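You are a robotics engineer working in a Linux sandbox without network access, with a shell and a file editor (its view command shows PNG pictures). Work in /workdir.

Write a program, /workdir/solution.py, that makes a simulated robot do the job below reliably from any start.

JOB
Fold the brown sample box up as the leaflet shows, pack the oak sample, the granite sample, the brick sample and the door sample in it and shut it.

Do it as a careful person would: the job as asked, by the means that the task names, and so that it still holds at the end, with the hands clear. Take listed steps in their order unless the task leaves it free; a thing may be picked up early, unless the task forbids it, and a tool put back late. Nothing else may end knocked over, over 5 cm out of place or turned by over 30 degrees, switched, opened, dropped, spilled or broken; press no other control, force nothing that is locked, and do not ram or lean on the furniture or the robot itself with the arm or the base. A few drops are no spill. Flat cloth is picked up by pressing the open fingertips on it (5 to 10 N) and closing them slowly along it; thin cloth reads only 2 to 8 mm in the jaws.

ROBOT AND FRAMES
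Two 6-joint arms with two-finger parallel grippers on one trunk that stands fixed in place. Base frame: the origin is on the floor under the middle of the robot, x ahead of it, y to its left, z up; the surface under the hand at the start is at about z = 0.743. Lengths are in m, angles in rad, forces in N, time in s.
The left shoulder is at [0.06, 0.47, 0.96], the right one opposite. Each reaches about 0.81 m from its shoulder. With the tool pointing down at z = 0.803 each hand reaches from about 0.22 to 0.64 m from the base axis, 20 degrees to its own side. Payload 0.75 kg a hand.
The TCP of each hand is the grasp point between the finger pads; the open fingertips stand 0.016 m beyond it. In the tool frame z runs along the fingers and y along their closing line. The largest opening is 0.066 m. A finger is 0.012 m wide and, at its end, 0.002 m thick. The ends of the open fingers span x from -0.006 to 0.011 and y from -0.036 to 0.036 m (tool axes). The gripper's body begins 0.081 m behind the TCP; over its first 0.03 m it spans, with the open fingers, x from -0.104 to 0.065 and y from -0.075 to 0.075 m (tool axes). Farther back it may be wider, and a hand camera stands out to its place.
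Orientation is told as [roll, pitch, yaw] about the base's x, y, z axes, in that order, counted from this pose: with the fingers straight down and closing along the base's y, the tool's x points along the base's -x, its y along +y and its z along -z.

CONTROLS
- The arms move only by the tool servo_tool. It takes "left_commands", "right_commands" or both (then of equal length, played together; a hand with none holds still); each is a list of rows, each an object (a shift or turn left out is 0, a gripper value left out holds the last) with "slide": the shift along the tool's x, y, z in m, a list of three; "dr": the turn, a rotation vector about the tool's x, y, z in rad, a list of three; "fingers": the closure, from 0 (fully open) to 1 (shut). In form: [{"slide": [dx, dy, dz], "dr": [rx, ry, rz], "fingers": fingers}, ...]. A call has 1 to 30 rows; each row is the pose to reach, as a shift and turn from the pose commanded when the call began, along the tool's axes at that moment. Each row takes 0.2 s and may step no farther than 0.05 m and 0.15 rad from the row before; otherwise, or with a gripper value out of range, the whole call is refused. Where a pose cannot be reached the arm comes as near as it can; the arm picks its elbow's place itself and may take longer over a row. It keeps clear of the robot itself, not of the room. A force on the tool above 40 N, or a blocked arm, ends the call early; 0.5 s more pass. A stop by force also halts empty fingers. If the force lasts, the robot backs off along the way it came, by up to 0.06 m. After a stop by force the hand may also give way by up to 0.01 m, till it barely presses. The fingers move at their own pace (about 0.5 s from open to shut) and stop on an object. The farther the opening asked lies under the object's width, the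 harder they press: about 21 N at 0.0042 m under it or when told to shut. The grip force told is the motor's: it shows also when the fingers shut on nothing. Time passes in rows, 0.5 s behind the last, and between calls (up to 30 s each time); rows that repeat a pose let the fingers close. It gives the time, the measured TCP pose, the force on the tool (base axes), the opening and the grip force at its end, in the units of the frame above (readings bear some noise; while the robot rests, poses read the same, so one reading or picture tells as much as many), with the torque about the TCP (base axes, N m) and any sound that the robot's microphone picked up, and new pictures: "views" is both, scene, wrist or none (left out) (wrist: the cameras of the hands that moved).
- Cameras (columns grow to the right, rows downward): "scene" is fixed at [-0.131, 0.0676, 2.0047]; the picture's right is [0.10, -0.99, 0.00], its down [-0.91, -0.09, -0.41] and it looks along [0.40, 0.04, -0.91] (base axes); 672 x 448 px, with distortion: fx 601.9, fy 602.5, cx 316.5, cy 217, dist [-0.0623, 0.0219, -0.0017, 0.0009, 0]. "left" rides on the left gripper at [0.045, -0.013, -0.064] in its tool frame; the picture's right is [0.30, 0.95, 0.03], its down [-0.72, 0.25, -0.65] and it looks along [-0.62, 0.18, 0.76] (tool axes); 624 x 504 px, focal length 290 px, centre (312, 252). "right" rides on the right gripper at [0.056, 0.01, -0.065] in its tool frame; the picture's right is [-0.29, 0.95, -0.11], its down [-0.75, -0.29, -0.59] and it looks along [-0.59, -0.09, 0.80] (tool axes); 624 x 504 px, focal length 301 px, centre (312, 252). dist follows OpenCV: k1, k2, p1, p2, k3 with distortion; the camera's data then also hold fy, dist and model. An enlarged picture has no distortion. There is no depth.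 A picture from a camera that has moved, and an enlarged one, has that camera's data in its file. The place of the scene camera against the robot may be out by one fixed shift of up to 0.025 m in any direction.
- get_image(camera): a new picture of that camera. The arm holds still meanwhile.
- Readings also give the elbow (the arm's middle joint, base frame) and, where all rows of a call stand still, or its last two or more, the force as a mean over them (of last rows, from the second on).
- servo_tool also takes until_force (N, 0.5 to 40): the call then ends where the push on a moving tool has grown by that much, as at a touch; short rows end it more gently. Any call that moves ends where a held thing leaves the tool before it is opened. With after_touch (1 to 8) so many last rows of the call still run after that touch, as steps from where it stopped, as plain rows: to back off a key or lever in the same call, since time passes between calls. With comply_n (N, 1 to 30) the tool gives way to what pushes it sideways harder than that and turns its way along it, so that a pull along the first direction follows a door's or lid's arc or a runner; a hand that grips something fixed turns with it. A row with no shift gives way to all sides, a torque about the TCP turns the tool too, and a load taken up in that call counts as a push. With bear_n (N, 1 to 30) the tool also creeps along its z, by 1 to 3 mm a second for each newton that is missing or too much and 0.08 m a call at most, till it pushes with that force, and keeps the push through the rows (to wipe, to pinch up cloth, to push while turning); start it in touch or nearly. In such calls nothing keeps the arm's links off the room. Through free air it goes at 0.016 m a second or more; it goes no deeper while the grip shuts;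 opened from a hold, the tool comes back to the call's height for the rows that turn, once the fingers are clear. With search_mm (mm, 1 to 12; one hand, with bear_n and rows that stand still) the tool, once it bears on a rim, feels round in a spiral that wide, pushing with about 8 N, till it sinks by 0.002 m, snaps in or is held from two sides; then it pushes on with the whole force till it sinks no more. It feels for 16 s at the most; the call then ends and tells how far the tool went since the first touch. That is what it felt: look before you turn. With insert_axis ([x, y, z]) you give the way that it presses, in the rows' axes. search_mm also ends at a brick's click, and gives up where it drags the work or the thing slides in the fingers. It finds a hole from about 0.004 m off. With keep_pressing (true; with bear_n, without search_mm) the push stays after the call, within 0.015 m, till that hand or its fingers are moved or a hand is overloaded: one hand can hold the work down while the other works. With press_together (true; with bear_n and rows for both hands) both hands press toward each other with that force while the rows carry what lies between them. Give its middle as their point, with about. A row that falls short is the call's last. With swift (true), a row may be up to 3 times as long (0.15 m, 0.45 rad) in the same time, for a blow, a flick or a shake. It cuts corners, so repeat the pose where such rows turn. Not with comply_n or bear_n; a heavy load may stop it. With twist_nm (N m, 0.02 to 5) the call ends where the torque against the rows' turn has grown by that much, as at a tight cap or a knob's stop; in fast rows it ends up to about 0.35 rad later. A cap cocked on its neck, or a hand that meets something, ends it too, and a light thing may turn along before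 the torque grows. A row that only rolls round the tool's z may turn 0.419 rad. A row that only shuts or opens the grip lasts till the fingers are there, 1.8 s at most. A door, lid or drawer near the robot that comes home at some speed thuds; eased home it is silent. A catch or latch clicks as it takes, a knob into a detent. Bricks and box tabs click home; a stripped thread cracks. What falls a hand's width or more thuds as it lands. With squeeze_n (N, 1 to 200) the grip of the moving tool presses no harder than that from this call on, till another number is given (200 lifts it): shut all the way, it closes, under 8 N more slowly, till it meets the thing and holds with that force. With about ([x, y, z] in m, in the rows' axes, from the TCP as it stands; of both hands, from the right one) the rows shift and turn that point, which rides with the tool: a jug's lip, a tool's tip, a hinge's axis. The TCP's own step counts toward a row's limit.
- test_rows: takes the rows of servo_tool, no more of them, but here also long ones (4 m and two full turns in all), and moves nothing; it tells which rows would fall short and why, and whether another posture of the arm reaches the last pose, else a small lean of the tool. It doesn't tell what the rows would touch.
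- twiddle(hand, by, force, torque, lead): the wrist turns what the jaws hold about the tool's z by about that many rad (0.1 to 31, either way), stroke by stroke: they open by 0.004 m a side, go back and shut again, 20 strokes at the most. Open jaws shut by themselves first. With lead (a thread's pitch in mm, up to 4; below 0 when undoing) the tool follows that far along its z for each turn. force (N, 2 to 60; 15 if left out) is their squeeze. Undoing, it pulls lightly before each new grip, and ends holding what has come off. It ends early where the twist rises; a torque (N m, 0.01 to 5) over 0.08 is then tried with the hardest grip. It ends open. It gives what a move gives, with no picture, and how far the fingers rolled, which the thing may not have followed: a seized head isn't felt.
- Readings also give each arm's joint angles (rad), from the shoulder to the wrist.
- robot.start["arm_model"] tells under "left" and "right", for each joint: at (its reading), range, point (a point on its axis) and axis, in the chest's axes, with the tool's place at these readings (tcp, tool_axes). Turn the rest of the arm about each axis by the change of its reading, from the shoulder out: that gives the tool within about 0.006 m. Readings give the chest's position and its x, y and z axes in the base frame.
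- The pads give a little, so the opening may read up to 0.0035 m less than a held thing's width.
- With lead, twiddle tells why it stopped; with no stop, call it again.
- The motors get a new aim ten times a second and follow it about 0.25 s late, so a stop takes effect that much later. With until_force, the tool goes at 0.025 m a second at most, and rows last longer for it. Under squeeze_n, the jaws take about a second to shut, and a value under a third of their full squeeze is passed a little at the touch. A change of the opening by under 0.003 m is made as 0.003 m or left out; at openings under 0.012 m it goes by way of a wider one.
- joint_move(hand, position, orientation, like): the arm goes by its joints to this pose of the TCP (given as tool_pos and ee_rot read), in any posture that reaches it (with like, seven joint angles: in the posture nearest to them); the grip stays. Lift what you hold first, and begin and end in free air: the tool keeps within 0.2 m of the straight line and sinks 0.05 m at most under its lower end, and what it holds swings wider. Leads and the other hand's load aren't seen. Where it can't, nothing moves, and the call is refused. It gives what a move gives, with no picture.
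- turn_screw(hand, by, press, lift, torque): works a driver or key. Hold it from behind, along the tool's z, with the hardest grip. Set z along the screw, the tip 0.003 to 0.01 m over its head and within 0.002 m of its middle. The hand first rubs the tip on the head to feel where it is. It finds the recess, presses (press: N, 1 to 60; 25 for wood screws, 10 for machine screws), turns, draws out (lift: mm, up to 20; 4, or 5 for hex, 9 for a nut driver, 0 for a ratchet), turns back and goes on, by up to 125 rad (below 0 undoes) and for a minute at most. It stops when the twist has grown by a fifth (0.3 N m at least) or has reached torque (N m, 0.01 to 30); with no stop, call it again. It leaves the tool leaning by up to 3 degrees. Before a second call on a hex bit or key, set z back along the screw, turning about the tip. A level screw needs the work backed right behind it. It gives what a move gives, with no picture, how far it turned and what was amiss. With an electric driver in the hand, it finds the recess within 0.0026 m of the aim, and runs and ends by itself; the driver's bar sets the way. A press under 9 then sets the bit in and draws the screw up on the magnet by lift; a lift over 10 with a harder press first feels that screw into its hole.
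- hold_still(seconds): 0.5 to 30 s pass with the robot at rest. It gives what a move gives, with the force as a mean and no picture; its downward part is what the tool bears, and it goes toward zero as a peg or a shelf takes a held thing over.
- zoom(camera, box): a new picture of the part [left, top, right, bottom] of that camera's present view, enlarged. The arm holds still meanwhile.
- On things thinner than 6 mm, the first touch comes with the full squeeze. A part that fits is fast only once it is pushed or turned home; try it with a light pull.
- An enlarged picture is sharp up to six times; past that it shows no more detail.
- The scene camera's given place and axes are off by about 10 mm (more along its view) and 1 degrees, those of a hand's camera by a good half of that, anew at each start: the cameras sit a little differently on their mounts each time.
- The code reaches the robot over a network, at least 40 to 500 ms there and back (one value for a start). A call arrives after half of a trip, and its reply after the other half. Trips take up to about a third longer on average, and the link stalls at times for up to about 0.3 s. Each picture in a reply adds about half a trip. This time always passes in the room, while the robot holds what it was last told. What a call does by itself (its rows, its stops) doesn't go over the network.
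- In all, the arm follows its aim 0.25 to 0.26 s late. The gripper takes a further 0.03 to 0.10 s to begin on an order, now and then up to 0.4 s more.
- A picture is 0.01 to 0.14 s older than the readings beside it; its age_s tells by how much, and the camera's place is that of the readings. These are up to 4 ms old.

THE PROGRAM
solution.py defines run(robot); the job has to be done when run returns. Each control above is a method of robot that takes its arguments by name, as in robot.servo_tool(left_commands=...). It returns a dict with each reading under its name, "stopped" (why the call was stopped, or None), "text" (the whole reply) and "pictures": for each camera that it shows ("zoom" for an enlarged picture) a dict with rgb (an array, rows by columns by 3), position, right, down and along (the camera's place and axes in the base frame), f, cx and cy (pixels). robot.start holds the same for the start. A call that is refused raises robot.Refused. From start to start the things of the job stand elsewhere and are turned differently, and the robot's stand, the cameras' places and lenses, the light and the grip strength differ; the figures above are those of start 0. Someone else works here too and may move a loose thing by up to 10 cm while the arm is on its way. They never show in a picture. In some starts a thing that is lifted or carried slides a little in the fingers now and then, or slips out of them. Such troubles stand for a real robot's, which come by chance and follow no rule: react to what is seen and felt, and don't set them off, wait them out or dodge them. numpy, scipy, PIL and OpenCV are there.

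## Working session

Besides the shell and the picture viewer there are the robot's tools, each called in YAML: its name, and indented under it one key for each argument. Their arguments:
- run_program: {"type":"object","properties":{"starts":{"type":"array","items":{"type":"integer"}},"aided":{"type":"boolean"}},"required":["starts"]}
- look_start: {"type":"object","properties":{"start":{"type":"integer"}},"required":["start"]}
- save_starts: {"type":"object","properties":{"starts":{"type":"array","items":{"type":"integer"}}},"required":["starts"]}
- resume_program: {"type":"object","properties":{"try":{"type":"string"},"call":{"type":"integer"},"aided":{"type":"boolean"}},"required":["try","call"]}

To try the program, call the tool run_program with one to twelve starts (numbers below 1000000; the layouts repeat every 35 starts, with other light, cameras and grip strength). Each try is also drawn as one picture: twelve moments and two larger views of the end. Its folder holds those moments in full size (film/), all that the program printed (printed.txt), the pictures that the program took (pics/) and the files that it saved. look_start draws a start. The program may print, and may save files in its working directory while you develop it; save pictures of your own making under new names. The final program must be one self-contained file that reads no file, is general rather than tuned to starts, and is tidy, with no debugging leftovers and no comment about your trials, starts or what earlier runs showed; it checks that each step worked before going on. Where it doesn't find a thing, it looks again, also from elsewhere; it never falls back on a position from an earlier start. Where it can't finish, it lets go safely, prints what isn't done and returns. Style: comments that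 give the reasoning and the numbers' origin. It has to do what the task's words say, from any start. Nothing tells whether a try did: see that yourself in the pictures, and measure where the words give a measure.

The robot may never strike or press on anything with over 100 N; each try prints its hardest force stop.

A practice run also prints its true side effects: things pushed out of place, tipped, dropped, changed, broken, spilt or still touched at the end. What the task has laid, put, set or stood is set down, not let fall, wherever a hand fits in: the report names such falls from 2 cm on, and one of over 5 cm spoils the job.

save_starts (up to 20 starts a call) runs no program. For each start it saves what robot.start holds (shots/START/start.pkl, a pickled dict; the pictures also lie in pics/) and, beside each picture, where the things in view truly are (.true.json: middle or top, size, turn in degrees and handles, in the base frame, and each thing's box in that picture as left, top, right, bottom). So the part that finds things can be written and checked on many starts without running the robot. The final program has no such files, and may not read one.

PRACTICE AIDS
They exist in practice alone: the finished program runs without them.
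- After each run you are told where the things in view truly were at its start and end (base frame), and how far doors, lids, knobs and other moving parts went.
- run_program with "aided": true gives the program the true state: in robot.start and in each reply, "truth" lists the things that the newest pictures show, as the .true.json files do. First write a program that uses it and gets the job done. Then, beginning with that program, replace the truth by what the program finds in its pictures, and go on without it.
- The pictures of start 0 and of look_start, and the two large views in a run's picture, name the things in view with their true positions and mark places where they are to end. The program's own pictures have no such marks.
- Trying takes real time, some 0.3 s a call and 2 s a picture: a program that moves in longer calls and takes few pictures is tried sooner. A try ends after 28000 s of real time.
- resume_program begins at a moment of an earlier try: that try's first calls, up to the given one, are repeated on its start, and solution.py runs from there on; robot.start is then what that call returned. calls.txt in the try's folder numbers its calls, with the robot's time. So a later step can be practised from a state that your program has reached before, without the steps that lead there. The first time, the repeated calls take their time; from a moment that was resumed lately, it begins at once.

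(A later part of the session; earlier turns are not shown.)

run_program:
  starts: [2,3,4,5,6,8,10,12,15,18]
  aided: true

```text
start 2: the program ran to its end; ended at 2714 s after 1053 calls; force stops 0; side effects: none; picture: runs/076_start2/film.png
truly, at the start (base frame, m): brown sample box middle [0.338, 0.257, 0.751], turned 30.0 degrees; oak sample middle [0.3, -0.161, 0.76], turned -106.0 degrees; brown sample box inside top [0.337, 0.259, 0.753], turned 30.0 degrees; granite sample middle [0.318, -0.041, 0.759], turned 62.0 degrees; brick sample middle [0.44, -0.078, 0.76], turned -179.0 degrees; door sample middle [0.558, -0.108, 0.759], turned -2.0 degrees; brown sample box right side middle [0.445, 0.319, 0.751], turned to -0.0 degrees (shut 90.0, open 0.0); brown sample box right front ear middle [0.499, 0.226, 0.751], turned to -0.0 degrees (shut 90.0, open 0.0); brown sample box front wall middle [0.392, 0.162, 0.751], turned to -0.0 degrees (shut 90.0, open 0.0); brown sample box wall top middle [0.407, 0.136, 0.751], turned to -0.0 degrees (shut 90.0, open 0.0); brown sample box right back ear middle [0.392, 0.412, 0.751], turned to 0.0 degrees (shut 90.0, open 0.0); brown sample box inner wall middle [0.423, 0.109, 0.751], turned to -0.0 degrees (shut 90.0, open 0.0); brown sample box back wall middle [0.283, 0.352, 0.751], turned to -0.0 degrees (shut 90.0, open 0.0); leaflet middle [0.712, 0.176, 0.882], turned -95.0 degrees; brown sample box left front ear middle [0.284, 0.102, 0.751], turned to -0.0 degrees (shut 90.0, open 0.0); brown sample box left side middle [0.23, 0.195, 0.751], turned to 0.0 degrees (shut 90.0, open 0.0)
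truly, at the end (base frame, m): brown sample box middle [0.334, 0.259, 0.751], turned -40.0 degrees; oak sample middle [0.327, 0.308, 0.763], turned -41.0 degrees; brown sample box inside top [0.335, 0.26, 0.753], turned -40.0 degrees; granite sample middle [0.385, 0.258, 0.762], turned -41.0 degrees; brick sample middle [0.286, 0.265, 0.763], turned 139.0 degrees; door sample middle [0.404, 0.139, 0.772], turned 46.0 degrees; brown sample box right side middle [0.408, 0.196, 0.779], turned to 89.0 degrees (shut 90.0, open 0.0); brown sample box right front ear middle [0.334, 0.155, 0.779], turned to 89.6 degrees (shut 90.0, open 0.0); brown sample box wall top middle [0.283, 0.199, 0.807], turned to 83.0 degrees (shut 90.0, open 0.0); brown sample box inner wall middle [0.285, 0.202, 0.78], turned to 96.2 degrees (shut 90.0, open 0.0); brown sample box front wall middle [0.281, 0.197, 0.779], turned to 89.5 degrees (shut 90.0, open 0.0); brown sample box right back ear middle [0.438, 0.277, 0.779], turned to 84.7 degrees (shut 90.0, open 0.0); brown sample box back wall middle [0.401, 0.338, 0.767], turned to 34.6 degrees (shut 90.0, open 0.0); brown sample box right lid wing middle [0.521, 0.339, 0.844], turned to 93.4 degrees (shut 90.0, open 0.0); brown sample box left side middle [0.26, 0.322, 0.779], turned to 88.9 degrees (shut 90.0, open 0.0); brown sample box left back ear middle [0.335, 0.365, 0.779], turned to 84.6 degrees (shut 90.0, open 0.0)
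truly, parts that move: brown sample box right side turns from 90 (shut) to 0 (open) degrees: -0 at the start, -0 to 146.2 on the way, 89 at the end; brown sample box right front ear turns from 90 (shut) to 0 (open) degrees: -0 at the start, -23.3 to 140 on the way, 89.6 at the end; brown sample box front wall turns from 90 (shut) to 0 (open) degrees: -0 at the start, -0 to 90.6 on the way, 89.5 at the end; brown sample box wall top turns from 90 (shut) to 0 (open) degrees: -0 at the start, -0 to 97.4 on the way, 83 at the end; brown sample box right back ear turns from 90 (shut) to 0 (open) degrees: 0 at the start, -23.6 to 148.2 on the way, 84.7 at the end; brown sample box inner wall turns from 90 (shut) to 0 (open) degrees: -0 at the start, -0 to 109.1 on the way, 96.2 at the end; brown sample box back wall turns from 90 (shut) to 0 (open) degrees: -0 at the start, -1.9 to 90.6 on the way, 34.6 at the end; brown sample box left front ear turns from 90 (shut) to 0 (open) degrees: -0 at the start, -23.5 to 140.8 on the way, 89.6 at the end

start 3: the program ran to its end; ended at 2313 s after 904 calls; force stops 0; side effects: none; picture: runs/076_start3/film.png
truly, at the start (base frame, m): brown sample box middle [0.36, 0.281, 0.749], turned -15.0 degrees; oak sample middle [0.392, -0.166, 0.758], turned -6.0 degrees; brown sample box inside top [0.361, 0.283, 0.75], turned -15.0 degrees; granite sample middle [0.323, -0.034, 0.758], turned 160.0 degrees; brick sample middle [0.256, -0.119, 0.757], turned -26.0 degrees; door sample middle [0.495, 0.021, 0.756], turned -18.0 degrees; brown sample box back wall middle [0.388, 0.387, 0.749], turned to -0.0 degrees (shut 90.0, open 0.0); brown sample box right side middle [0.48, 0.25, 0.749], turned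 to 0.0 degrees (shut 90.0, open 0.0); brown sample box right back ear middle [0.508, 0.354, 0.749], turned to 0.0 degrees (shut 90.0, open 0.0); brown sample box left side middle [0.24, 0.313, 0.749], turned to 0.0 degrees (shut 90.0, open 0.0); brown sample box front wall middle [0.333, 0.176, 0.749], turned to -0.0 degrees (shut 90.0, open 0.0); brown sample box left back ear middle [0.268, 0.417, 0.749], turned to 0.0 degrees (shut 90.0, open 0.0); brown sample box lid middle [0.415, 0.488, 0.749], turned to 0.0 degrees (shut 90.0, open 0.0); brown sample box wall top middle [0.325, 0.146, 0.749], turned to -0.0 degrees (shut 90.0, open 0.0); brown sample box right front ear middle [0.453, 0.146, 0.749], turned to -0.0 degrees (shut 90.0, open 0.0); brown sample box left front ear middle [0.213, 0.209, 0.749], turned to -0.0 degrees (shut 90.0, open 0.0)
truly, at the end (base frame, m): brown sample box back wall middle [0.346, 0.322, 0.777], turned to 88.1 degrees (shut 90.0, open 0.0); brown sample box lid middle [0.367, 0.249, 0.801], turned to 94.3 degrees (shut 90.0, open 0.0); brown sample box left lid wing middle [0.28, 0.221, 0.779], turned to 92.9 degrees (shut 90.0, open 0.0); brown sample box left side middle [0.275, 0.216, 0.777], turned to 89.7 degrees (shut 90.0, open 0.0); brown sample box right side middle [0.461, 0.269, 0.777], turned to 89.7 degrees (shut 90.0, open 0.0); brown sample box wall top middle [0.39, 0.167, 0.804], turned to 83.6 degrees (shut 90.0, open 0.0); brown sample box lid flap middle [0.388, 0.175, 0.774], turned to 85.6 degrees (shut 90.0, open 0.0); brown sample box inner wall middle [0.389, 0.17, 0.778], turned to 95.6 degrees (shut 90.0, open 0.0); brown sample box front wall middle [0.391, 0.164, 0.777], turned to 89.5 degrees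 (shut 90.0, open 0.0); air scrubber switch middle [0.439, -0.345, 0.62], turned to -0.0 degrees (shut 0.0, open 50.0); leaflet middle [0.671, 0.286, 0.88], turned -99.0 degrees
truly, parts that move: brown sample box back wall turns from 90 (shut) to 0 (open) degrees: -0 at the start, -1.9 to 90.6 on the way, 88.1 at the end; brown sample box right side turns from 90 (shut) to 0 (open) degrees: 0 at the start, 0 to 146.7 on the way, 89.7 at the end; brown sample box right back ear turns from 90 (shut) to 0 (open) degrees: 0 at the start, -25.1 to 147.9 on the way, 89.5 at the end; brown sample box left side turns from 90 (shut) to 0 (open) degrees: 0 at the start, 0 to 146.2 on the way, 89.7 at the end; brown sample box front wall turns from 90 (shut) to 0 (open) degrees: -0 at the start, -0.1 to 91.1 on the way, 89.5 at the end; brown sample box left back ear turns from 90 (shut) to 0 (open) degrees: 0 at the start, -23.6 to 148.4 on the way, 89.5 at the end; brown sample box lid turns from 90 (shut) to 0 (open) degrees: 0 at the start, -1.3 to 94.3 on the way, 94.3 at the end; brown sample box wall top turns from 90 (shut) to 0 (open) degrees: -0 at the start, -0 to 97.8 on the way, 83.6 at the end

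start 4: the program ran to its end; ended at 2637 s after 931 calls; force stops 1, the hardest at 40 N; side effects: none; picture: runs/076_start4/film.png
truly, at the start (base frame, m): brown sample box middle [0.412, 0.201, 0.74], turned -10.0 degrees; oak sample middle [0.541, -0.179, 0.75], turned -23.0 degrees; brown sample box inside top [0.412, 0.203, 0.742], turned -10.0 degrees; granite sample middle [0.547, -0.038, 0.748], turned 138.0 degrees; brick sample middle [0.334, -0.068, 0.749], turned -56.0 degrees; door sample middle [0.338, -0.218, 0.748], turned -74.0 degrees; brown sample box front wall middle [0.393, 0.093, 0.74], turned to -0.0 degrees (shut 90.0, open 0.0); brown sample box left side middle [0.29, 0.223, 0.74], turned to 0.0 degrees (shut 90.0, open 0.0); brown sample box wall top middle [0.387, 0.063, 0.74], turned to -0.0 degrees (shut 90.0, open 0.0); brown sample box left front ear middle [0.271, 0.117, 0.74], turned to -0.0 degrees (shut 90.0, open 0.0); brown sample box inner wall middle [0.382, 0.033, 0.74], turned to -0.0 degrees (shut 90.0, open 0.0); brown sample box back wall middle [0.431, 0.309, 0.74], turned to -0.0 degrees (shut 90.0, open 0.0); brown sample box right side middle [0.534, 0.179, 0.74], turned to 0.0 degrees (shut 90.0, open 0.0); brown sample box left back ear middle [0.309, 0.329, 0.74], turned to 0.0 degrees (shut 90.0, open 0.0); brown sample box right front ear middle [0.515, 0.073, 0.74], turned to -0.0 degrees (shut 90.0, open 0.0); brown sample box right back ear middle [0.553, 0.285, 0.74], turned to 0.0 degrees (shut 90.0, open 0.0)
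truly, at the end (base frame, m): brown sample box back wall middle [0.408, 0.362, 0.768], turned to 87.9 degrees (shut 90.0, open 0.0); brown sample box lid middle [0.428, 0.289, 0.792], turned to 94.3 degrees (shut 90.0, open 0.0); brown sample box left lid wing middle [0.342, 0.263, 0.771], turned to 94.9 degrees (shut 90.0, open 0.0); brown sample box left side middle [0.337, 0.257, 0.768], turned to 89.7 degrees (shut 90.0, open 0.0); brown sample box wall top middle [0.451, 0.207, 0.796], turned to 82.6 degrees (shut 90.0, open 0.0); brown sample box right side middle [0.523, 0.308, 0.768], turned to 89.7 degrees (shut 90.0, open 0.0); brown sample box lid flap middle [0.449, 0.215, 0.766], turned to 85.5 degrees (shut 90.0, open 0.0); brown sample box inner wall middle [0.45, 0.21, 0.769], turned to 96.6 degrees (shut 90.0, open 0.0); brown sample box front wall middle [0.452, 0.204, 0.768], turned to 89.5 degrees (shut 90.0, open 0.0)
truly, parts that move: brown sample box front wall turns from 90 (shut) to 0 (open) degrees: -0 at the start, -0 to 90.5 on the way, 89.5 at the end; brown sample box left side turns from 90 (shut) to 0 (open) degrees: 0 at the start, 0 to 145 on the way, 89.7 at the end; brown sample box wall top turns from 90 (shut) to 0 (open) degrees: -0 at the start, -0 to 97.7 on the way, 82.6 at the end; brown sample box left front ear turns from 90 (shut) to 0 (open) degrees: -0 at the start, -20.2 to 141.8 on the way, 89.6 at the end; brown sample box inner wall turns from 90 (shut) to 0 (open) degrees: -0 at the start, -0 to 108.1 on the way, 96.6 at the end; brown sample box back wall turns from 90 (shut) to 0 (open) degrees: -0 at the start, -2.1 to 90.7 on the way, 87.9 at the end; brown sample box right side turns from 90 (shut) to 0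 (open) degrees: 0 at the start, 0 to 145.1 on the way, 89.7 at the end; brown sample box left back ear turns from 90 (shut) to 0 (open) degrees: 0 at the start, -20.4 to 148.6 on the way, 89.5 at the end

start 5: the program ran to its end; ended at 52 s after 40 calls; force stops 0; side effects: none; picture: runs/076_start5/film.png
truly, at the start (base frame, m): brown sample box middle [0.272, 0.373, 0.741], turned 15.0 degrees; oak sample middle [0.224, 0.11, 0.751], turned -34.0 degrees; brown sample box inside top [0.271, 0.374, 0.743], turned 15.0 degrees; granite sample middle [0.481, 0.004, 0.749], turned -130.0 degrees; brick sample middle [0.347, 0.022, 0.75], turned 6.0 degrees; door sample middle [0.418, 0.178, 0.749], turned -130.0 degrees; brown sample box right side middle [0.392, 0.405, 0.741], turned to 0.0 degrees (shut 90.0, open 0.0); brown sample box back wall middle [0.244, 0.478, 0.741], turned to -0.0 degrees (shut 90.0, open 0.0); brown sample box inner wall middle [0.316, 0.208, 0.741], turned to -0.0 degrees (shut 90.0, open 0.0); brown sample box right back ear middle [0.364, 0.509, 0.741], turned to 0.0 degrees (shut 90.0, open 0.0); brown sample box front wall middle [0.3, 0.267, 0.741], turned to -0.0 degrees (shut 90.0, open 0.0); brown sample box right front ear middle [0.42, 0.301, 0.741], turned to -0.0 degrees (shut 90.0, open 0.0); brown sample box wall top middle [0.308, 0.237, 0.741], turned to -0.0 degrees (shut 90.0, open 0.0); leaflet middle [0.599, 0.392, 0.872], turned -74.0 degrees; brown sample box lid middle [0.217, 0.578, 0.741], turned to 0.0 degrees (shut 90.0, open 0.0); brown sample box right lid wing middle [0.325, 0.611, 0.741], turned to 0.0 degrees (shut 90.0, open 0.0)
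truly, at the end (base frame, m): brown sample box middle [0.272, 0.373, 0.741], turned 15.0 degrees; oak sample middle [0.224, 0.11, 0.751], turned -34.0 degrees; brown sample box inside top [0.271, 0.374, 0.743], turned 15.0 degrees; granite sample middle [0.481, 0.004, 0.749], turned -130.0 degrees; brick sample middle [0.347, 0.022, 0.75], turned 6.0 degrees; door sample middle [0.418, 0.178, 0.749], turned -130.0 degrees; brown sample box back wall middle [0.244, 0.478, 0.741], turned to -0.0 degrees (shut 90.0, open 0.0); brown sample box left side middle [0.152, 0.34, 0.741], turned to 0.0 degrees (shut 90.0, open 0.0); brown sample box lid middle [0.217, 0.578, 0.741], turned to 0.0 degrees (shut 90.0, open 0.0); brown sample box right back ear middle [0.364, 0.509, 0.741], turned to 0.0 degrees (shut 90.0, open 0.0); brown sample box right side middle [0.392, 0.405, 0.741], turned to 0.0 degrees (shut 90.0, open 0.0); brown sample box front wall middle [0.3, 0.267, 0.741], turned to -0.0 degrees (shut 90.0, open 0.0); brown sample box left front ear middle [0.18, 0.236, 0.741], turned to -0.0 degrees (shut 90.0, open 0.0); brown sample box wall top middle [0.308, 0.237, 0.741], turned to -0.0 degrees (shut 90.0, open 0.0); brown sample box right lid wing middle [0.325, 0.611, 0.741], turned to 0.0 degrees (shut 90.0, open 0.0); brown sample box right front ear middle [0.42, 0.301, 0.741], turned to -0.0 degrees (shut 90.0, open 0.0)
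truly, parts that move: brown sample box right side turns from 90 (shut) to 0 (open) degrees: 0 at the start, 0 to 0 on the way, 0 at the end; brown sample box back wall turns from 90 (shut) to 0 (open) degrees: -0 at the start, -0 to -0 on the way, -0 at the end; brown sample box inner wall turns from 90 (shut) to 0 (open) degrees: -0 at the start, -0 to -0 on the way, -0 at the end; brown sample box right back ear turns from 90 (shut) to 0 (open) degrees: 0 at the start, 0 to 0 on the way, 0 at the end; brown sample box front wall turns from 90 (shut) to 0 (open) degrees: -0 at the start, -0 to -0 on the way, -0 at the end; brown sample box right front ear turns from 90 (shut) to 0 (open) degrees: -0 at the start, -0 to -0 on the way, -0 at the end; brown sample box wall top turns from 90 (shut) to 0 (open) degrees: -0 at the start, -0 to -0 on the way, -0 at the end; brown sample box lid turns from 90 (shut) to 0 (open) degrees: 0 at the start, 0 to 0 on the way, 0 at the end

start 6: the program ran to its end; ended at 2531 s after 1045 calls; force stops 0; side effects: none; picture: runs/076_start6/film.png
truly, at the start (base frame, m): brown sample box middle [0.388, 0.204, 0.75], turned 12.0 degrees; oak sample middle [0.331, -0.03, 0.759], turned 3.0 degrees; brown sample box inside top [0.387, 0.206, 0.751], turned 12.0 degrees; granite sample middle [0.53, -0.139, 0.758], turned 94.0 degrees; brick sample middle [0.373, -0.168, 0.758], turned -6.0 degrees; door sample middle [0.46, -0.071, 0.758], turned -29.0 degrees; brown sample box left side middle [0.266, 0.178, 0.75], turned to 0.0 degrees (shut 90.0, open 0.0); brown sample box left front ear middle [0.29, 0.073, 0.75], turned to -0.0 degrees (shut 90.0, open 0.0); brown sample box front wall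 middle [0.411, 0.098, 0.75], turned to -0.0 degrees (shut 90.0, open 0.0); brown sample box wall top middle [0.418, 0.068, 0.75], turned to -0.0 degrees (shut 90.0, open 0.0); brown sample box inner wall middle [0.424, 0.038, 0.75], turned to -0.0 degrees (shut 90.0, open 0.0); brown sample box left back ear middle [0.243, 0.283, 0.75], turned to 0.0 degrees (shut 90.0, open 0.0); brown sample box back wall middle [0.364, 0.311, 0.75], turned to -0.0 degrees (shut 90.0, open 0.0); brown sample box right side middle [0.509, 0.231, 0.75], turned to 0.0 degrees (shut 90.0, open 0.0); brown sample box right front ear middle [0.532, 0.126, 0.75], turned to -0.0 degrees (shut 90.0, open 0.0); brown sample box right back ear middle [0.485, 0.336, 0.75], turned to 0.0 degrees (shut 90.0, open 0.0)
truly, at the end (base frame, m): brown sample box back wall middle [0.345, 0.323, 0.777], turned to 87.9 degrees (shut 90.0, open 0.0); brown sample box lid middle [0.365, 0.25, 0.802], turned to 94.6 degrees (shut 90.0, open 0.0); brown sample box left lid wing middle [0.278, 0.223, 0.78], turned to 94.3 degrees (shut 90.0, open 0.0); brown sample box left side middle [0.273, 0.217, 0.777], turned to 89.7 degrees (shut 90.0, open 0.0); brown sample box right side middle [0.46, 0.269, 0.777], turned to 89.7 degrees (shut 90.0, open 0.0); brown sample box wall top middle [0.387, 0.167, 0.805], turned to 83.4 degrees (shut 90.0, open 0.0); brown sample box lid flap middle [0.385, 0.175, 0.775], turned to 85.2 degrees (shut 90.0, open 0.0); brown sample box inner wall middle [0.386, 0.171, 0.779], turned to 95.8 degrees (shut 90.0, open 0.0); brown sample box front wall middle [0.388, 0.164, 0.777], turned to 89.5 degrees (shut 90.0, open 0.0); air scrubber switch middle [0.482, -0.373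, 0.621], turned to -0.0 degrees (shut 0.0, open 50.0)
truly, parts that move: brown sample box left side turns from 90 (shut) to 0 (open) degrees: 0 at the start, 0 to 145.7 on the way, 89.7 at the end; brown sample box left front ear turns from 90 (shut) to 0 (open) degrees: -0 at the start, -22.1 to 140.9 on the way, 89.6 at the end; brown sample box front wall turns from 90 (shut) to 0 (open) degrees: -0 at the start, -0.3 to 91.1 on the way, 89.5 at the end; brown sample box wall top turns from 90 (shut) to 0 (open) degrees: -0 at the start, -0 to 97.5 on the way, 83.4 at the end; brown sample box inner wall turns from 90 (shut) to 0 (open) degrees: -0 at the start, -0.1 to 108.6 on the way, 95.8 at the end; brown sample box left back ear turns from 90 (shut) to 0 (open) degrees: 0 at the start, -22.4 to 148.6 on the way, 89.5 at the end; brown sample box back wall turns from 90 (shut) to 0 (open) degrees: -0 at the start, -1.9 to 90.5 on the way, 87.9 at the end; brown sample box right side turns from 90 (shut) to 0 (open) degrees: 0 at the start, 0 to 146.1 on the way, 89.7 at the end

start 8: the program ran to its end; ended at 2440 s after 977 calls; force stops 0; side effects: none; picture: runs/076_start8/film.png
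truly, at the start (base frame, m): brown sample box middle [0.358, 0.203, 0.739], turned -26.0 degrees; oak sample middle [0.433, -0.176, 0.748], turned 143.0 degrees; brown sample box inside top [0.359, 0.205, 0.74], turned -26.0 degrees; granite sample middle [0.426, -0.064, 0.747], turned 55.0 degrees; brick sample middle [0.549, -0.153, 0.747], turned -112.0 degrees; door sample middle [0.259, -0.125, 0.747], turned 76.0 degrees; brown sample box front wall middle [0.309, 0.106, 0.739], turned to -0.0 degrees (shut 90.0, open 0.0); brown sample box wall top middle [0.295, 0.078, 0.739], turned to -0.0 degrees (shut 90.0, open 0.0); brown sample box inner wall middle [0.282, 0.051, 0.739], turned to -0.0 degrees (shut 90.0, open 0.0); brown sample box right front ear middle [0.421, 0.052, 0.739], turned to -0.0 degrees (shut 90.0, open 0.0); brown sample box right side middle [0.469, 0.148, 0.739], turned to 0.0 degrees (shut 90.0, open 0.0); brown sample box left front ear middle [0.199, 0.162, 0.739], turned to -0.0 degrees (shut 90.0, open 0.0); brown sample box left side middle [0.247, 0.259, 0.739], turned to 0.0 degrees (shut 90.0, open 0.0); brown sample box back wall middle [0.407, 0.301, 0.739], turned to -0.0 degrees (shut 90.0, open 0.0); brown sample box right back ear middle [0.517, 0.244, 0.739], turned to 0.0 degrees (shut 90.0, open 0.0); brown sample box left back ear middle [0.295, 0.355, 0.739], turned to 0.0 degrees (shut 90.0, open 0.0)
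truly, at the end (base frame, m): brown sample box middle [0.4, 0.275, 0.739], turned 15.0 degrees; brown sample box back wall middle [0.379, 0.354, 0.766], turned to 87.9 degrees (shut 90.0, open 0.0); brown sample box lid middle [0.398, 0.281, 0.791], turned to 94.6 degrees (shut 90.0, open 0.0); brown sample box left lid wing middle [0.311, 0.256, 0.769], turned to 92.8 degrees (shut 90.0, open 0.0); brown sample box left side middle [0.306, 0.25, 0.766], turned to 89.7 degrees (shut 90.0, open 0.0); brown sample box right side middle [0.493, 0.299, 0.766], turned to 89.7 degrees (shut 90.0, open 0.0); brown sample box wall top middle [0.42, 0.199, 0.794], turned to 84.9 degrees (shut 90.0, open 0.0); brown sample box lid flap middle [0.418, 0.207, 0.764], turned to 85.3 degrees (shut 90.0, open 0.0); brown sample box inner wall middle [0.419, 0.202, 0.767], turned to 94.3 degrees (shut 90.0, open 0.0); brown sample box front wall middle [0.421, 0.195, 0.766], turned to 89.5 degrees (shut 90.0, open 0.0); air scrubber switch middle [0.356, -0.385, 0.61], turned to -0.0 degrees (shut 0.0, open 50.0)
truly, parts that move: brown sample box front wall turns from 90 (shut) to 0 (open) degrees: -0 at the start, -0 to 90.9 on the way, 89.5 at the end; brown sample box wall top turns from 90 (shut) to 0 (open) degrees: -0 at the start, -0 to 98.1 on the way, 84.9 at the end; brown sample box inner wall turns from 90 (shut) to 0 (open) degrees: -0 at the start, -0 to 109.3 on the way, 94.3 at the end; brown sample box right front ear turns from 90 (shut) to 0 (open) degrees: -0 at the start, -22.9 to 141.2 on the way, 89.6 at the end; brown sample box right side turns from 90 (shut) to 0 (open) degrees: 0 at the start, 0 to 146.1 on the way, 89.7 at the end; brown sample box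 left front ear turns from 90 (shut) to 0 (open) degrees: -0 at the start, -19.5 to 141.1 on the way, 89.6 at the end; brown sample box left side turns from 90 (shut) to 0 (open) degrees: 0 at the start, 0 to 144.8 on the way, 89.7 at the end; brown sample box back wall turns from 90 (shut) to 0 (open) degrees: -0 at the start, -1.9 to 90.5 on the way, 87.9 at the end

start 10: the program ran to its end; ended at 59 s after 40 calls; force stops 0; side effects: none; picture: runs/076_start10/film.png
truly, at the start (base frame, m): brown sample box middle [0.423, 0.291, 0.741], turned 9.0 degrees; oak sample middle [0.287, 0.071, 0.75], turned -29.0 degrees; brown sample box inside top [0.423, 0.293, 0.742], turned 9.0 degrees; granite sample middle [0.424, -0.006, 0.75], turned -90.0 degrees; brick sample middle [0.646, 0.113, 0.749], turned 13.0 degrees; door sample middle [0.538, -0.031, 0.748], turned -27.0 degrees; brown sample box back wall middle [0.406, 0.399, 0.741], turned to -0.0 degrees (shut 90.0, open 0.0); brown sample box right side middle [0.546, 0.311, 0.741], turned to 0.0 degrees (shut 90.0, open 0.0); brown sample box right back ear middle [0.529, 0.417, 0.741], turned to 0.0 degrees (shut 90.0, open 0.0); brown sample box left side middle [0.301, 0.271, 0.741], turned to 0.0 degrees (shut 90.0, open 0.0); brown sample box front wall middle [0.441, 0.183, 0.741], turned to -0.0 degrees (shut 90.0, open 0.0); brown sample box left back ear middle [0.284, 0.377, 0.741], turned to 0.0 degrees (shut 90.0, open 0.0); brown sample box wall top middle [0.446, 0.152, 0.741], turned to -0.0 degrees (shut 90.0, open 0.0); brown sample box right front ear middle [0.563, 0.204, 0.741], turned to -0.0 degrees (shut 90.0, open 0.0); brown sample box lid middle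 [0.389, 0.501, 0.741], turned to 0.0 degrees (shut 90.0, open 0.0); brown sample box left front ear middle [0.318, 0.165, 0.741], turned to -0.0 degrees (shut 90.0, open 0.0)
truly, at the end (base frame, m): brown sample box middle [0.423, 0.291, 0.741], turned 9.0 degrees; oak sample middle [0.287, 0.071, 0.75], turned -29.0 degrees; brown sample box inside top [0.423, 0.293, 0.742], turned 9.0 degrees; granite sample middle [0.424, -0.006, 0.75], turned -90.0 degrees; brick sample middle [0.646, 0.113, 0.749], turned 13.0 degrees; door sample middle [0.538, -0.031, 0.748], turned -27.0 degrees; brown sample box left back ear middle [0.284, 0.377, 0.741], turned to 0.0 degrees (shut 90.0, open 0.0); brown sample box back wall middle [0.406, 0.399, 0.741], turned to -0.0 degrees (shut 90.0, open 0.0); brown sample box left side middle [0.301, 0.271, 0.741], turned to 0.0 degrees (shut 90.0, open 0.0); brown sample box left lid wing middle [0.277, 0.487, 0.741], turned to 0.0 degrees (shut 90.0, open 0.0); brown sample box lid middle [0.389, 0.501, 0.741], turned to 0.0 degrees (shut 90.0, open 0.0); brown sample box left front ear middle [0.318, 0.165, 0.741], turned to -0.0 degrees (shut 90.0, open 0.0); brown sample box front wall middle [0.441, 0.183, 0.741], turned to -0.0 degrees (shut 90.0, open 0.0); brown sample box right back ear middle [0.529, 0.417, 0.741], turned to 0.0 degrees (shut 90.0, open 0.0); brown sample box right side middle [0.546, 0.311, 0.741], turned to 0.0 degrees (shut 90.0, open 0.0); brown sample box wall top middle [0.446, 0.152, 0.741], turned to -0.0 degrees (shut 90.0, open 0.0)
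truly, parts that move: brown sample box back wall turns from 90 (shut) to 0 (open) degrees: -0 at the start, -0 to -0 on the way, -0 at the end; brown sample box right side turns from 90 (shut) to 0 (open) degrees: 0 at the start, 0 to 0 on the way, 0 at the end; brown sample box right back ear turns from 90 (shut) to 0 (open) degrees: 0 at the start, 0 to 0 on the way, 0 at the end; brown sample box left side turns from 90 (shut) to 0 (open) degrees: 0 at the start, 0 to 0 on the way, 0 at the end; brown sample box front wall turns from 90 (shut) to 0 (open) degrees: -0 at the start, -0 to -0 on the way, -0 at the end; brown sample box left back ear turns from 90 (shut) to 0 (open) degrees: 0 at the start, 0 to 0 on the way, 0 at the end; brown sample box wall top turns from 90 (shut) to 0 (open) degrees: -0 at the start, -0 to -0 on the way, -0 at the end; brown sample box right front ear turns from 90 (shut) to 0 (open) degrees: -0 at the start, -0 to -0 on the way, -0 at the end

start 12: the program ran to its end; ended at 49 s after 40 calls; force stops 0; side effects: none; picture: runs/076_start12/film.png
truly, at the start (base frame, m): brown sample box middle [0.375, 0.388, 0.732], turned 13.0 degrees; oak sample middle [0.322, 0.025, 0.741], turned -145.0 degrees; brown sample box inside top [0.374, 0.389, 0.734], turned 13.0 degrees; granite sample middle [0.509, 0.095, 0.741], turned -120.0 degrees; brick sample middle [0.425, 0.074, 0.74], turned 78.0 degrees; door sample middle [0.504, 0.0, 0.739], turned 82.0 degrees; brown sample box back wall middle [0.349, 0.494, 0.732], turned to -0.0 degrees (shut 90.0, open 0.0); brown sample box right side middle [0.496, 0.416, 0.732], turned to 0.0 degrees (shut 90.0, open 0.0); brown sample box right back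 ear middle [0.47, 0.521, 0.732], turned to 0.0 degrees (shut 90.0, open 0.0); leaflet middle [0.613, 0.527, 0.863], turned -79.0 degrees; brown sample box left side middle [0.254, 0.359, 0.732], turned to 0.0 degrees (shut 90.0, open 0.0); brown sample box left back ear middle [0.229, 0.464, 0.732], turned to 0.0 degrees (shut 90.0, open 0.0); brown sample box front wall middle [0.4, 0.281, 0.732], turned to -0.0 degrees (shut 90.0, open 0.0); brown sample box lid middle [0.325, 0.595, 0.732], turned to 0.0 degrees (shut 90.0, open 0.0); brown sample box right front ear middle [0.52, 0.312, 0.732], turned to -0.0 degrees (shut 90.0, open 0.0); brown sample box right lid wing middle [0.435, 0.625, 0.732], turned to 0.0 degrees (shut 90.0, open 0.0)
truly, at the end (base frame, m): brown sample box middle [0.375, 0.388, 0.732], turned 13.0 degrees; oak sample middle [0.322, 0.025, 0.741], turned -145.0 degrees; brown sample box inside top [0.374, 0.389, 0.734], turned 13.0 degrees; granite sample middle [0.509, 0.095, 0.741], turned -120.0 degrees; brick sample middle [0.425, 0.074, 0.74], turned 78.0 degrees; door sample middle [0.504, 0.0, 0.739], turned 82.0 degrees; brown sample box back wall middle [0.349, 0.494, 0.732], turned to -0.0 degrees (shut 90.0, open 0.0); brown sample box left back ear middle [0.229, 0.464, 0.732], turned to 0.0 degrees (shut 90.0, open 0.0); brown sample box left side middle [0.254, 0.359, 0.732], turned to 0.0 degrees (shut 90.0, open 0.0); brown sample box lid middle [0.325, 0.595, 0.732], turned to 0.0 degrees (shut 90.0, open 0.0); brown sample box left lid wing middle [0.214, 0.572, 0.732], turned to 0.0 degrees (shut 90.0, open 0.0); brown sample box front wall middle [0.4, 0.281, 0.732], turned to -0.0 degrees (shut 90.0, open 0.0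); brown sample box right back ear middle [0.47, 0.521, 0.732], turned to 0.0 degrees (shut 90.0, open 0.0); brown sample box left front ear middle [0.279, 0.254, 0.732], turned to -0.0 degrees (shut 90.0, open 0.0); brown sample box right side middle [0.496, 0.416, 0.732], turned to 0.0 degrees (shut 90.0, open 0.0); brown sample box wall top middle [0.407, 0.251, 0.732], turned to -0.0 degrees (shut 90.0, open 0.0)
truly, parts that move: brown sample box back wall turns from 90 (shut) to 0 (open) degrees: -0 at the start, -0 to -0 on the way, -0 at the end; brown sample box right side turns from 90 (shut) to 0 (open) degrees: 0 at the start, 0 to 0 on the way, 0 at the end; brown sample box right back ear turns from 90 (shut) to 0 (open) degrees: 0 at the start, 0 to 0 on the way, 0 at the end; brown sample box left side turns from 90 (shut) to 0 (open) degrees: 0 at the start, 0 to 0 on the way, 0 at the end; brown sample box left back ear turns from 90 (shut) to 0 (open) degrees: 0 at the start, 0 to 0 on the way, 0 at the end; brown sample box front wall turns from 90 (shut) to 0 (open) degrees: -0 at the start, -0 to -0 on the way, -0 at the end; brown sample box lid turns from 90 (shut) to 0 (open) degrees: 0 at the start, 0 to 0 on the way, 0 at the end; brown sample box right front ear turns from 90 (shut) to 0 (open) degrees: -0 at the start, -0 to -0 on the way, -0 at the end

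start 15: the program ran to its end; ended at 2092 s after 822 calls; force stops 0; side effects: none; picture: runs/076_start15/film.png
truly, at the start (base frame, m): brown sample box middle [0.459, 0.227, 0.736], turned 1.0 degrees; oak sample middle [0.474, -0.18, 0.747], turned -110.0 degrees; brown sample box inside top [0.459, 0.229, 0.738], turned 1.0 degrees; granite sample middle [0.56, -0.145, 0.744], turned 91.0 degrees; brick sample middle [0.231, -0.124, 0.745], turned 97.0 degrees; door sample middle [0.397, -0.081, 0.743], turned -98.0 degrees; brown sample box left front ear middle [0.338, 0.117, 0.736], turned to -0.0 degrees (shut 90.0, open 0.0); brown sample box left side middle [0.335, 0.224, 0.736], turned to 0.0 degrees (shut 90.0, open 0.0); brown sample box front wall middle [0.462, 0.118, 0.736], turned to -0.0 degrees (shut 90.0, open 0.0); brown sample box wall top middle [0.462, 0.087, 0.736], turned to -0.0 degrees (shut 90.0, open 0.0); brown sample box inner wall middle [0.463, 0.057, 0.736], turned to -0.0 degrees (shut 90.0, open 0.0); brown sample box left back ear middle [0.332, 0.332, 0.736], turned to 0.0 degrees (shut 90.0, open 0.0); brown sample box back wall middle [0.456, 0.337, 0.736], turned to -0.0 degrees (shut 90.0, open 0.0); brown sample box right front ear middle [0.586, 0.123, 0.736], turned to -0.0 degrees (shut 90.0, open 0.0); brown sample box right side middle [0.583, 0.23, 0.736], turned to 0.0 degrees (shut 90.0, open 0.0); brown sample box left lid wing middle [0.341, 0.441, 0.736], turned to 0.0 degrees (shut 90.0, open 0.0)
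truly, at the end (base frame, m): brown sample box middle [0.495, 0.22, 0.736], turned -8.0 degrees; oak sample middle [0.474, -0.18, 0.747], turned -110.0 degrees; brown sample box inside top [0.495, 0.221, 0.738], turned -8.0 degrees; granite sample middle [0.56, -0.145, 0.744], turned 91.0 degrees; brick sample middle [0.231, -0.124, 0.745], turned 97.0 degrees; door sample middle [0.397, -0.081, 0.743], turned -98.0 degrees; brown sample box left lid wing middle [0.431, 0.41, 0.832], turned to 94.1 degrees (shut 90.0, open 0.0); brown sample box lid flap middle [0.53, 0.465, 0.88], turned to 63.1 degrees (shut 90.0, open 0.0); brown sample box lid middle [0.522, 0.406, 0.813], turned to -0.9 degrees (shut 90.0, open 0.0); brown sample box left back ear middle [0.44, 0.308, 0.764], turned to 86.7 degrees (shut 90.0, open 0.0); brown sample box left side middle [0.399, 0.233, 0.764], turned to 89.4 degrees (shut 90.0, open 0.0); brown sample box back wall middle [0.51, 0.323, 0.753], turned to 36.1 degrees (shut 90.0, open 0.0); brown sample box right lid wing middle [0.609, 0.385, 0.832], turned to 97.7 degrees (shut 90.0, open 0.0); air scrubber switch middle [0.38, -0.372, 0.607], turned to -0.0 degrees (shut 0.0, open 50.0); brown sample box right back ear middle [0.573, 0.289, 0.765], turned to 86.8 degrees (shut 90.0, open 0.0); brown sample box wall top middle [0.484, 0.142, 0.792], turned to 82.9 degrees (shut 90.0, open 0.0)
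truly, parts that move: brown sample box left front ear turns from 90 (shut) to 0 (open) degrees: -0 at the start, -20.2 to 141.8 on the way, 89.6 at the end; brown sample box left side turns from 90 (shut) to 0 (open) degrees: 0 at the start, 0 to 145 on the way, 89.4 at the end; brown sample box front wall turns from 90 (shut) to 0 (open) degrees: -0 at the start, -0.7 to 91.1 on the way, 89.5 at the end; brown sample box wall top turns from 90 (shut) to 0 (open) degrees: -0 at the start, -0 to 97.4 on the way, 82.9 at the end; brown sample box inner wall turns from 90 (shut) to 0 (open) degrees: -0 at the start, -0 to 109 on the way, 96.3 at the end; brown sample box left back ear turns from 90 (shut) to 0 (open) degrees: 0 at the start, -20.4 to 148.1 on the way, 86.7 at the end; brown sample box back wall turns from 90 (shut) to 0 (open) degrees: -0 at the start, -2 to 90.6 on the way, 36.1 at the end; brown sample box right front ear turns from 90 (shut) to 0 (open) degrees: -0 at the start, -21 to 139.3 on the way, 89.6 at the end

start 18: the program ran to its end; ended at 63 s after 40 calls; force stops 0; side effects: none; picture: runs/076_start18/film.png
truly, at the start (base frame, m): brown sample box middle [0.289, 0.169, 0.744], turned -8.0 degrees; oak sample middle [0.448, -0.122, 0.755], turned 119.0 degrees; brown sample box inside top [0.289, 0.171, 0.746], turned -8.0 degrees; granite sample middle [0.219, -0.158, 0.752], turned -102.0 degrees; brick sample middle [0.334, -0.098, 0.753], turned -133.0 degrees; door sample middle [0.399, -0.235, 0.751], turned 139.0 degrees; brown sample box front wall middle [0.274, 0.061, 0.744], turned to -0.0 degrees (shut 90.0, open 0.0); brown sample box wall top middle [0.269, 0.031, 0.744], turned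 to -0.0 degrees (shut 90.0, open 0.0); brown sample box inner wall middle [0.265, 0.0, 0.744], turned to -0.0 degrees (shut 90.0, open 0.0); brown sample box right front ear middle [0.397, 0.045, 0.744], turned to -0.0 degrees (shut 90.0, open 0.0); brown sample box right side middle [0.412, 0.152, 0.744], turned to 0.0 degrees (shut 90.0, open 0.0); brown sample box left side middle [0.166, 0.187, 0.744], turned to 0.0 degrees (shut 90.0, open 0.0); brown sample box back wall middle [0.305, 0.277, 0.744], turned to -0.0 degrees (shut 90.0, open 0.0); brown sample box right back ear middle [0.427, 0.258, 0.744], turned to 0.0 degrees (shut 90.0, open 0.0); brown sample box left back ear middle [0.182, 0.293, 0.744], turned to 0.0 degrees (shut 90.0, open 0.0); leaflet middle [0.635, 0.166, 0.876], turned -96.0 degrees
truly, at the end (base frame, m): brown sample box middle [0.289, 0.169, 0.744], turned -8.0 degrees; oak sample middle [0.448, -0.122, 0.755], turned 119.0 degrees; brown sample box inside top [0.289, 0.171, 0.746], turned -8.0 degrees; granite sample middle [0.219, -0.158, 0.752], turned -102.0 degrees; brick sample middle [0.334, -0.098, 0.753], turned -133.0 degrees; door sample middle [0.399, -0.235, 0.751], turned 139.0 degrees; brown sample box back wall middle [0.305, 0.277, 0.744], turned to -0.0 degrees (shut 90.0, open 0.0); brown sample box left back ear middle [0.182, 0.293, 0.744], turned to 0.0 degrees (shut 90.0, open 0.0); brown sample box left side middle [0.166, 0.187, 0.744], turned to 0.0 degrees (shut 90.0, open 0.0); brown sample box lid middle [0.32, 0.38, 0.744], turned to 0.0 degrees (shut 90.0, open 0.0); brown sample box right back ear middle [0.427, 0.258, 0.744], turned to 0.0 degrees (shut 90.0, open 0.0); brown sample box right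 side middle [0.412, 0.152, 0.744], turned to 0.0 degrees (shut 90.0, open 0.0); brown sample box left lid wing middle [0.208, 0.4, 0.744], turned to 0.0 degrees (shut 90.0, open 0.0); brown sample box front wall middle [0.274, 0.061, 0.744], turned to -0.0 degrees (shut 90.0, open 0.0); brown sample box right lid wing middle [0.432, 0.368, 0.744], turned to 0.0 degrees (shut 90.0, open 0.0); brown sample box wall top middle [0.269, 0.031, 0.744], turned to -0.0 degrees (shut 90.0, open 0.0)
truly, parts that move: brown sample box front wall turns from 90 (shut) to 0 (open) degrees: -0 at the start, -0 to -0 on the way, -0 at the end; brown sample box wall top turns from 90 (shut) to 0 (open) degrees: -0 at the start, -0 to -0 on the way, -0 at the end; brown sample box inner wall turns from 90 (shut) to 0 (open) degrees: -0 at the start, -0 to -0 on the way, -0 at the end; brown sample box right front ear turns from 90 (shut) to 0 (open) degrees: -0 at the start, -0 to -0 on the way, -0 at the end; brown sample box right side turns from 90 (shut) to 0 (open) degrees: 0 at the start, 0 to 0 on the way, 0 at the end; brown sample box left side turns from 90 (shut) to 0 (open) degrees: 0 at the start, 0 to 0 on the way, 0 at the end; brown sample box back wall turns from 90 (shut) to 0 (open) degrees: -0 at the start, -0 to -0 on the way, -0 at the end; brown sample box right back ear turns from 90 (shut) to 0 (open) degrees: 0 at the start, 0 to 0 on the way, 0 at the end
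```

```bash
cd /workdir; ./sb 076; grep -h FAILED runs/076_*/log.txt | cut -c1-260 | sort -u -k3; grep -h real runs/076_*/log.txt | awk '{print $4,$6}' | tr '\n' ' '
```

```text
== start10: 40 FAILED  GiveUp(ValueError('zero-size array to reduction o;
== start12: 40 FAILED  GiveUp(ValueError('zero-size array to reduction o;
== start15: 751 draw a sample lies out of reach;766 draw a sample lies out of reach;780 draw a sample lies out of reach;794 draw a sample lies out of reach;808 draw a sample lies out of reach;822 draw a sample lies out of reach;822 FAILED  GiveUp(Setback('a sample lies out of reach'));
== start18: 40 FAILED  GiveUp(ValueError('zero-size array to reduction o;
== start2: 261 look the box does not look as it should;841 take the fingers have not got hold of a sample;946 carry the held thing left the tool; the commanded pose i;969 take a sample is no longer where it was;990 take a sample is no longer where it was;1011 take a sample is no longer where it was;1032 take a sample is no longer where it was;1053 take a sample is no longer where it was;1053 FAILED  GiveUp(Setback('a sample is no longer where it ;
== start3: 704 take the fingers have not got hold of a sample;904 DONE 375 241 14.7 (d7,-1,-1 t0);
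== start4: 202 bear force 40 N;931 DONE 428 277 15.4 (d-2,-5,-1 t0);
== start5: 40 FAILED  GiveUp(ValueError('zero-size array to reduction o;
== start6: 868 take the fingers have not got hold of a sample;897 take the fingers have not got hold of a sample;926 take the fingers have not got hold of a sample;1045 DONE 370 239 14.5 (d3,-4,-0 t0);
== start8: 977 DONE 400 279 14.9 (d-0,4,-0 t0);
1053 2714s  FAILED [('run', 95), ('attempt', 1910)] GiveUp(Setback('a sample is no longer where it was'))
822 2092s  FAILED [('run', 95), ('attempt', 1910)] GiveUp(Setback('a sample lies out of reach'))
40 59s  FAILED [('run', 95), ('attempt', 1910)] GiveUp(ValueError('zero-size array to reduction operation maximum which has no identity'))
46s 5s 39s 5s 1770s 182s 49s 5s 2232s 247s 1984s 193s 2187s 170s 41s 5s 2086s 156s 2069s 183s 
```

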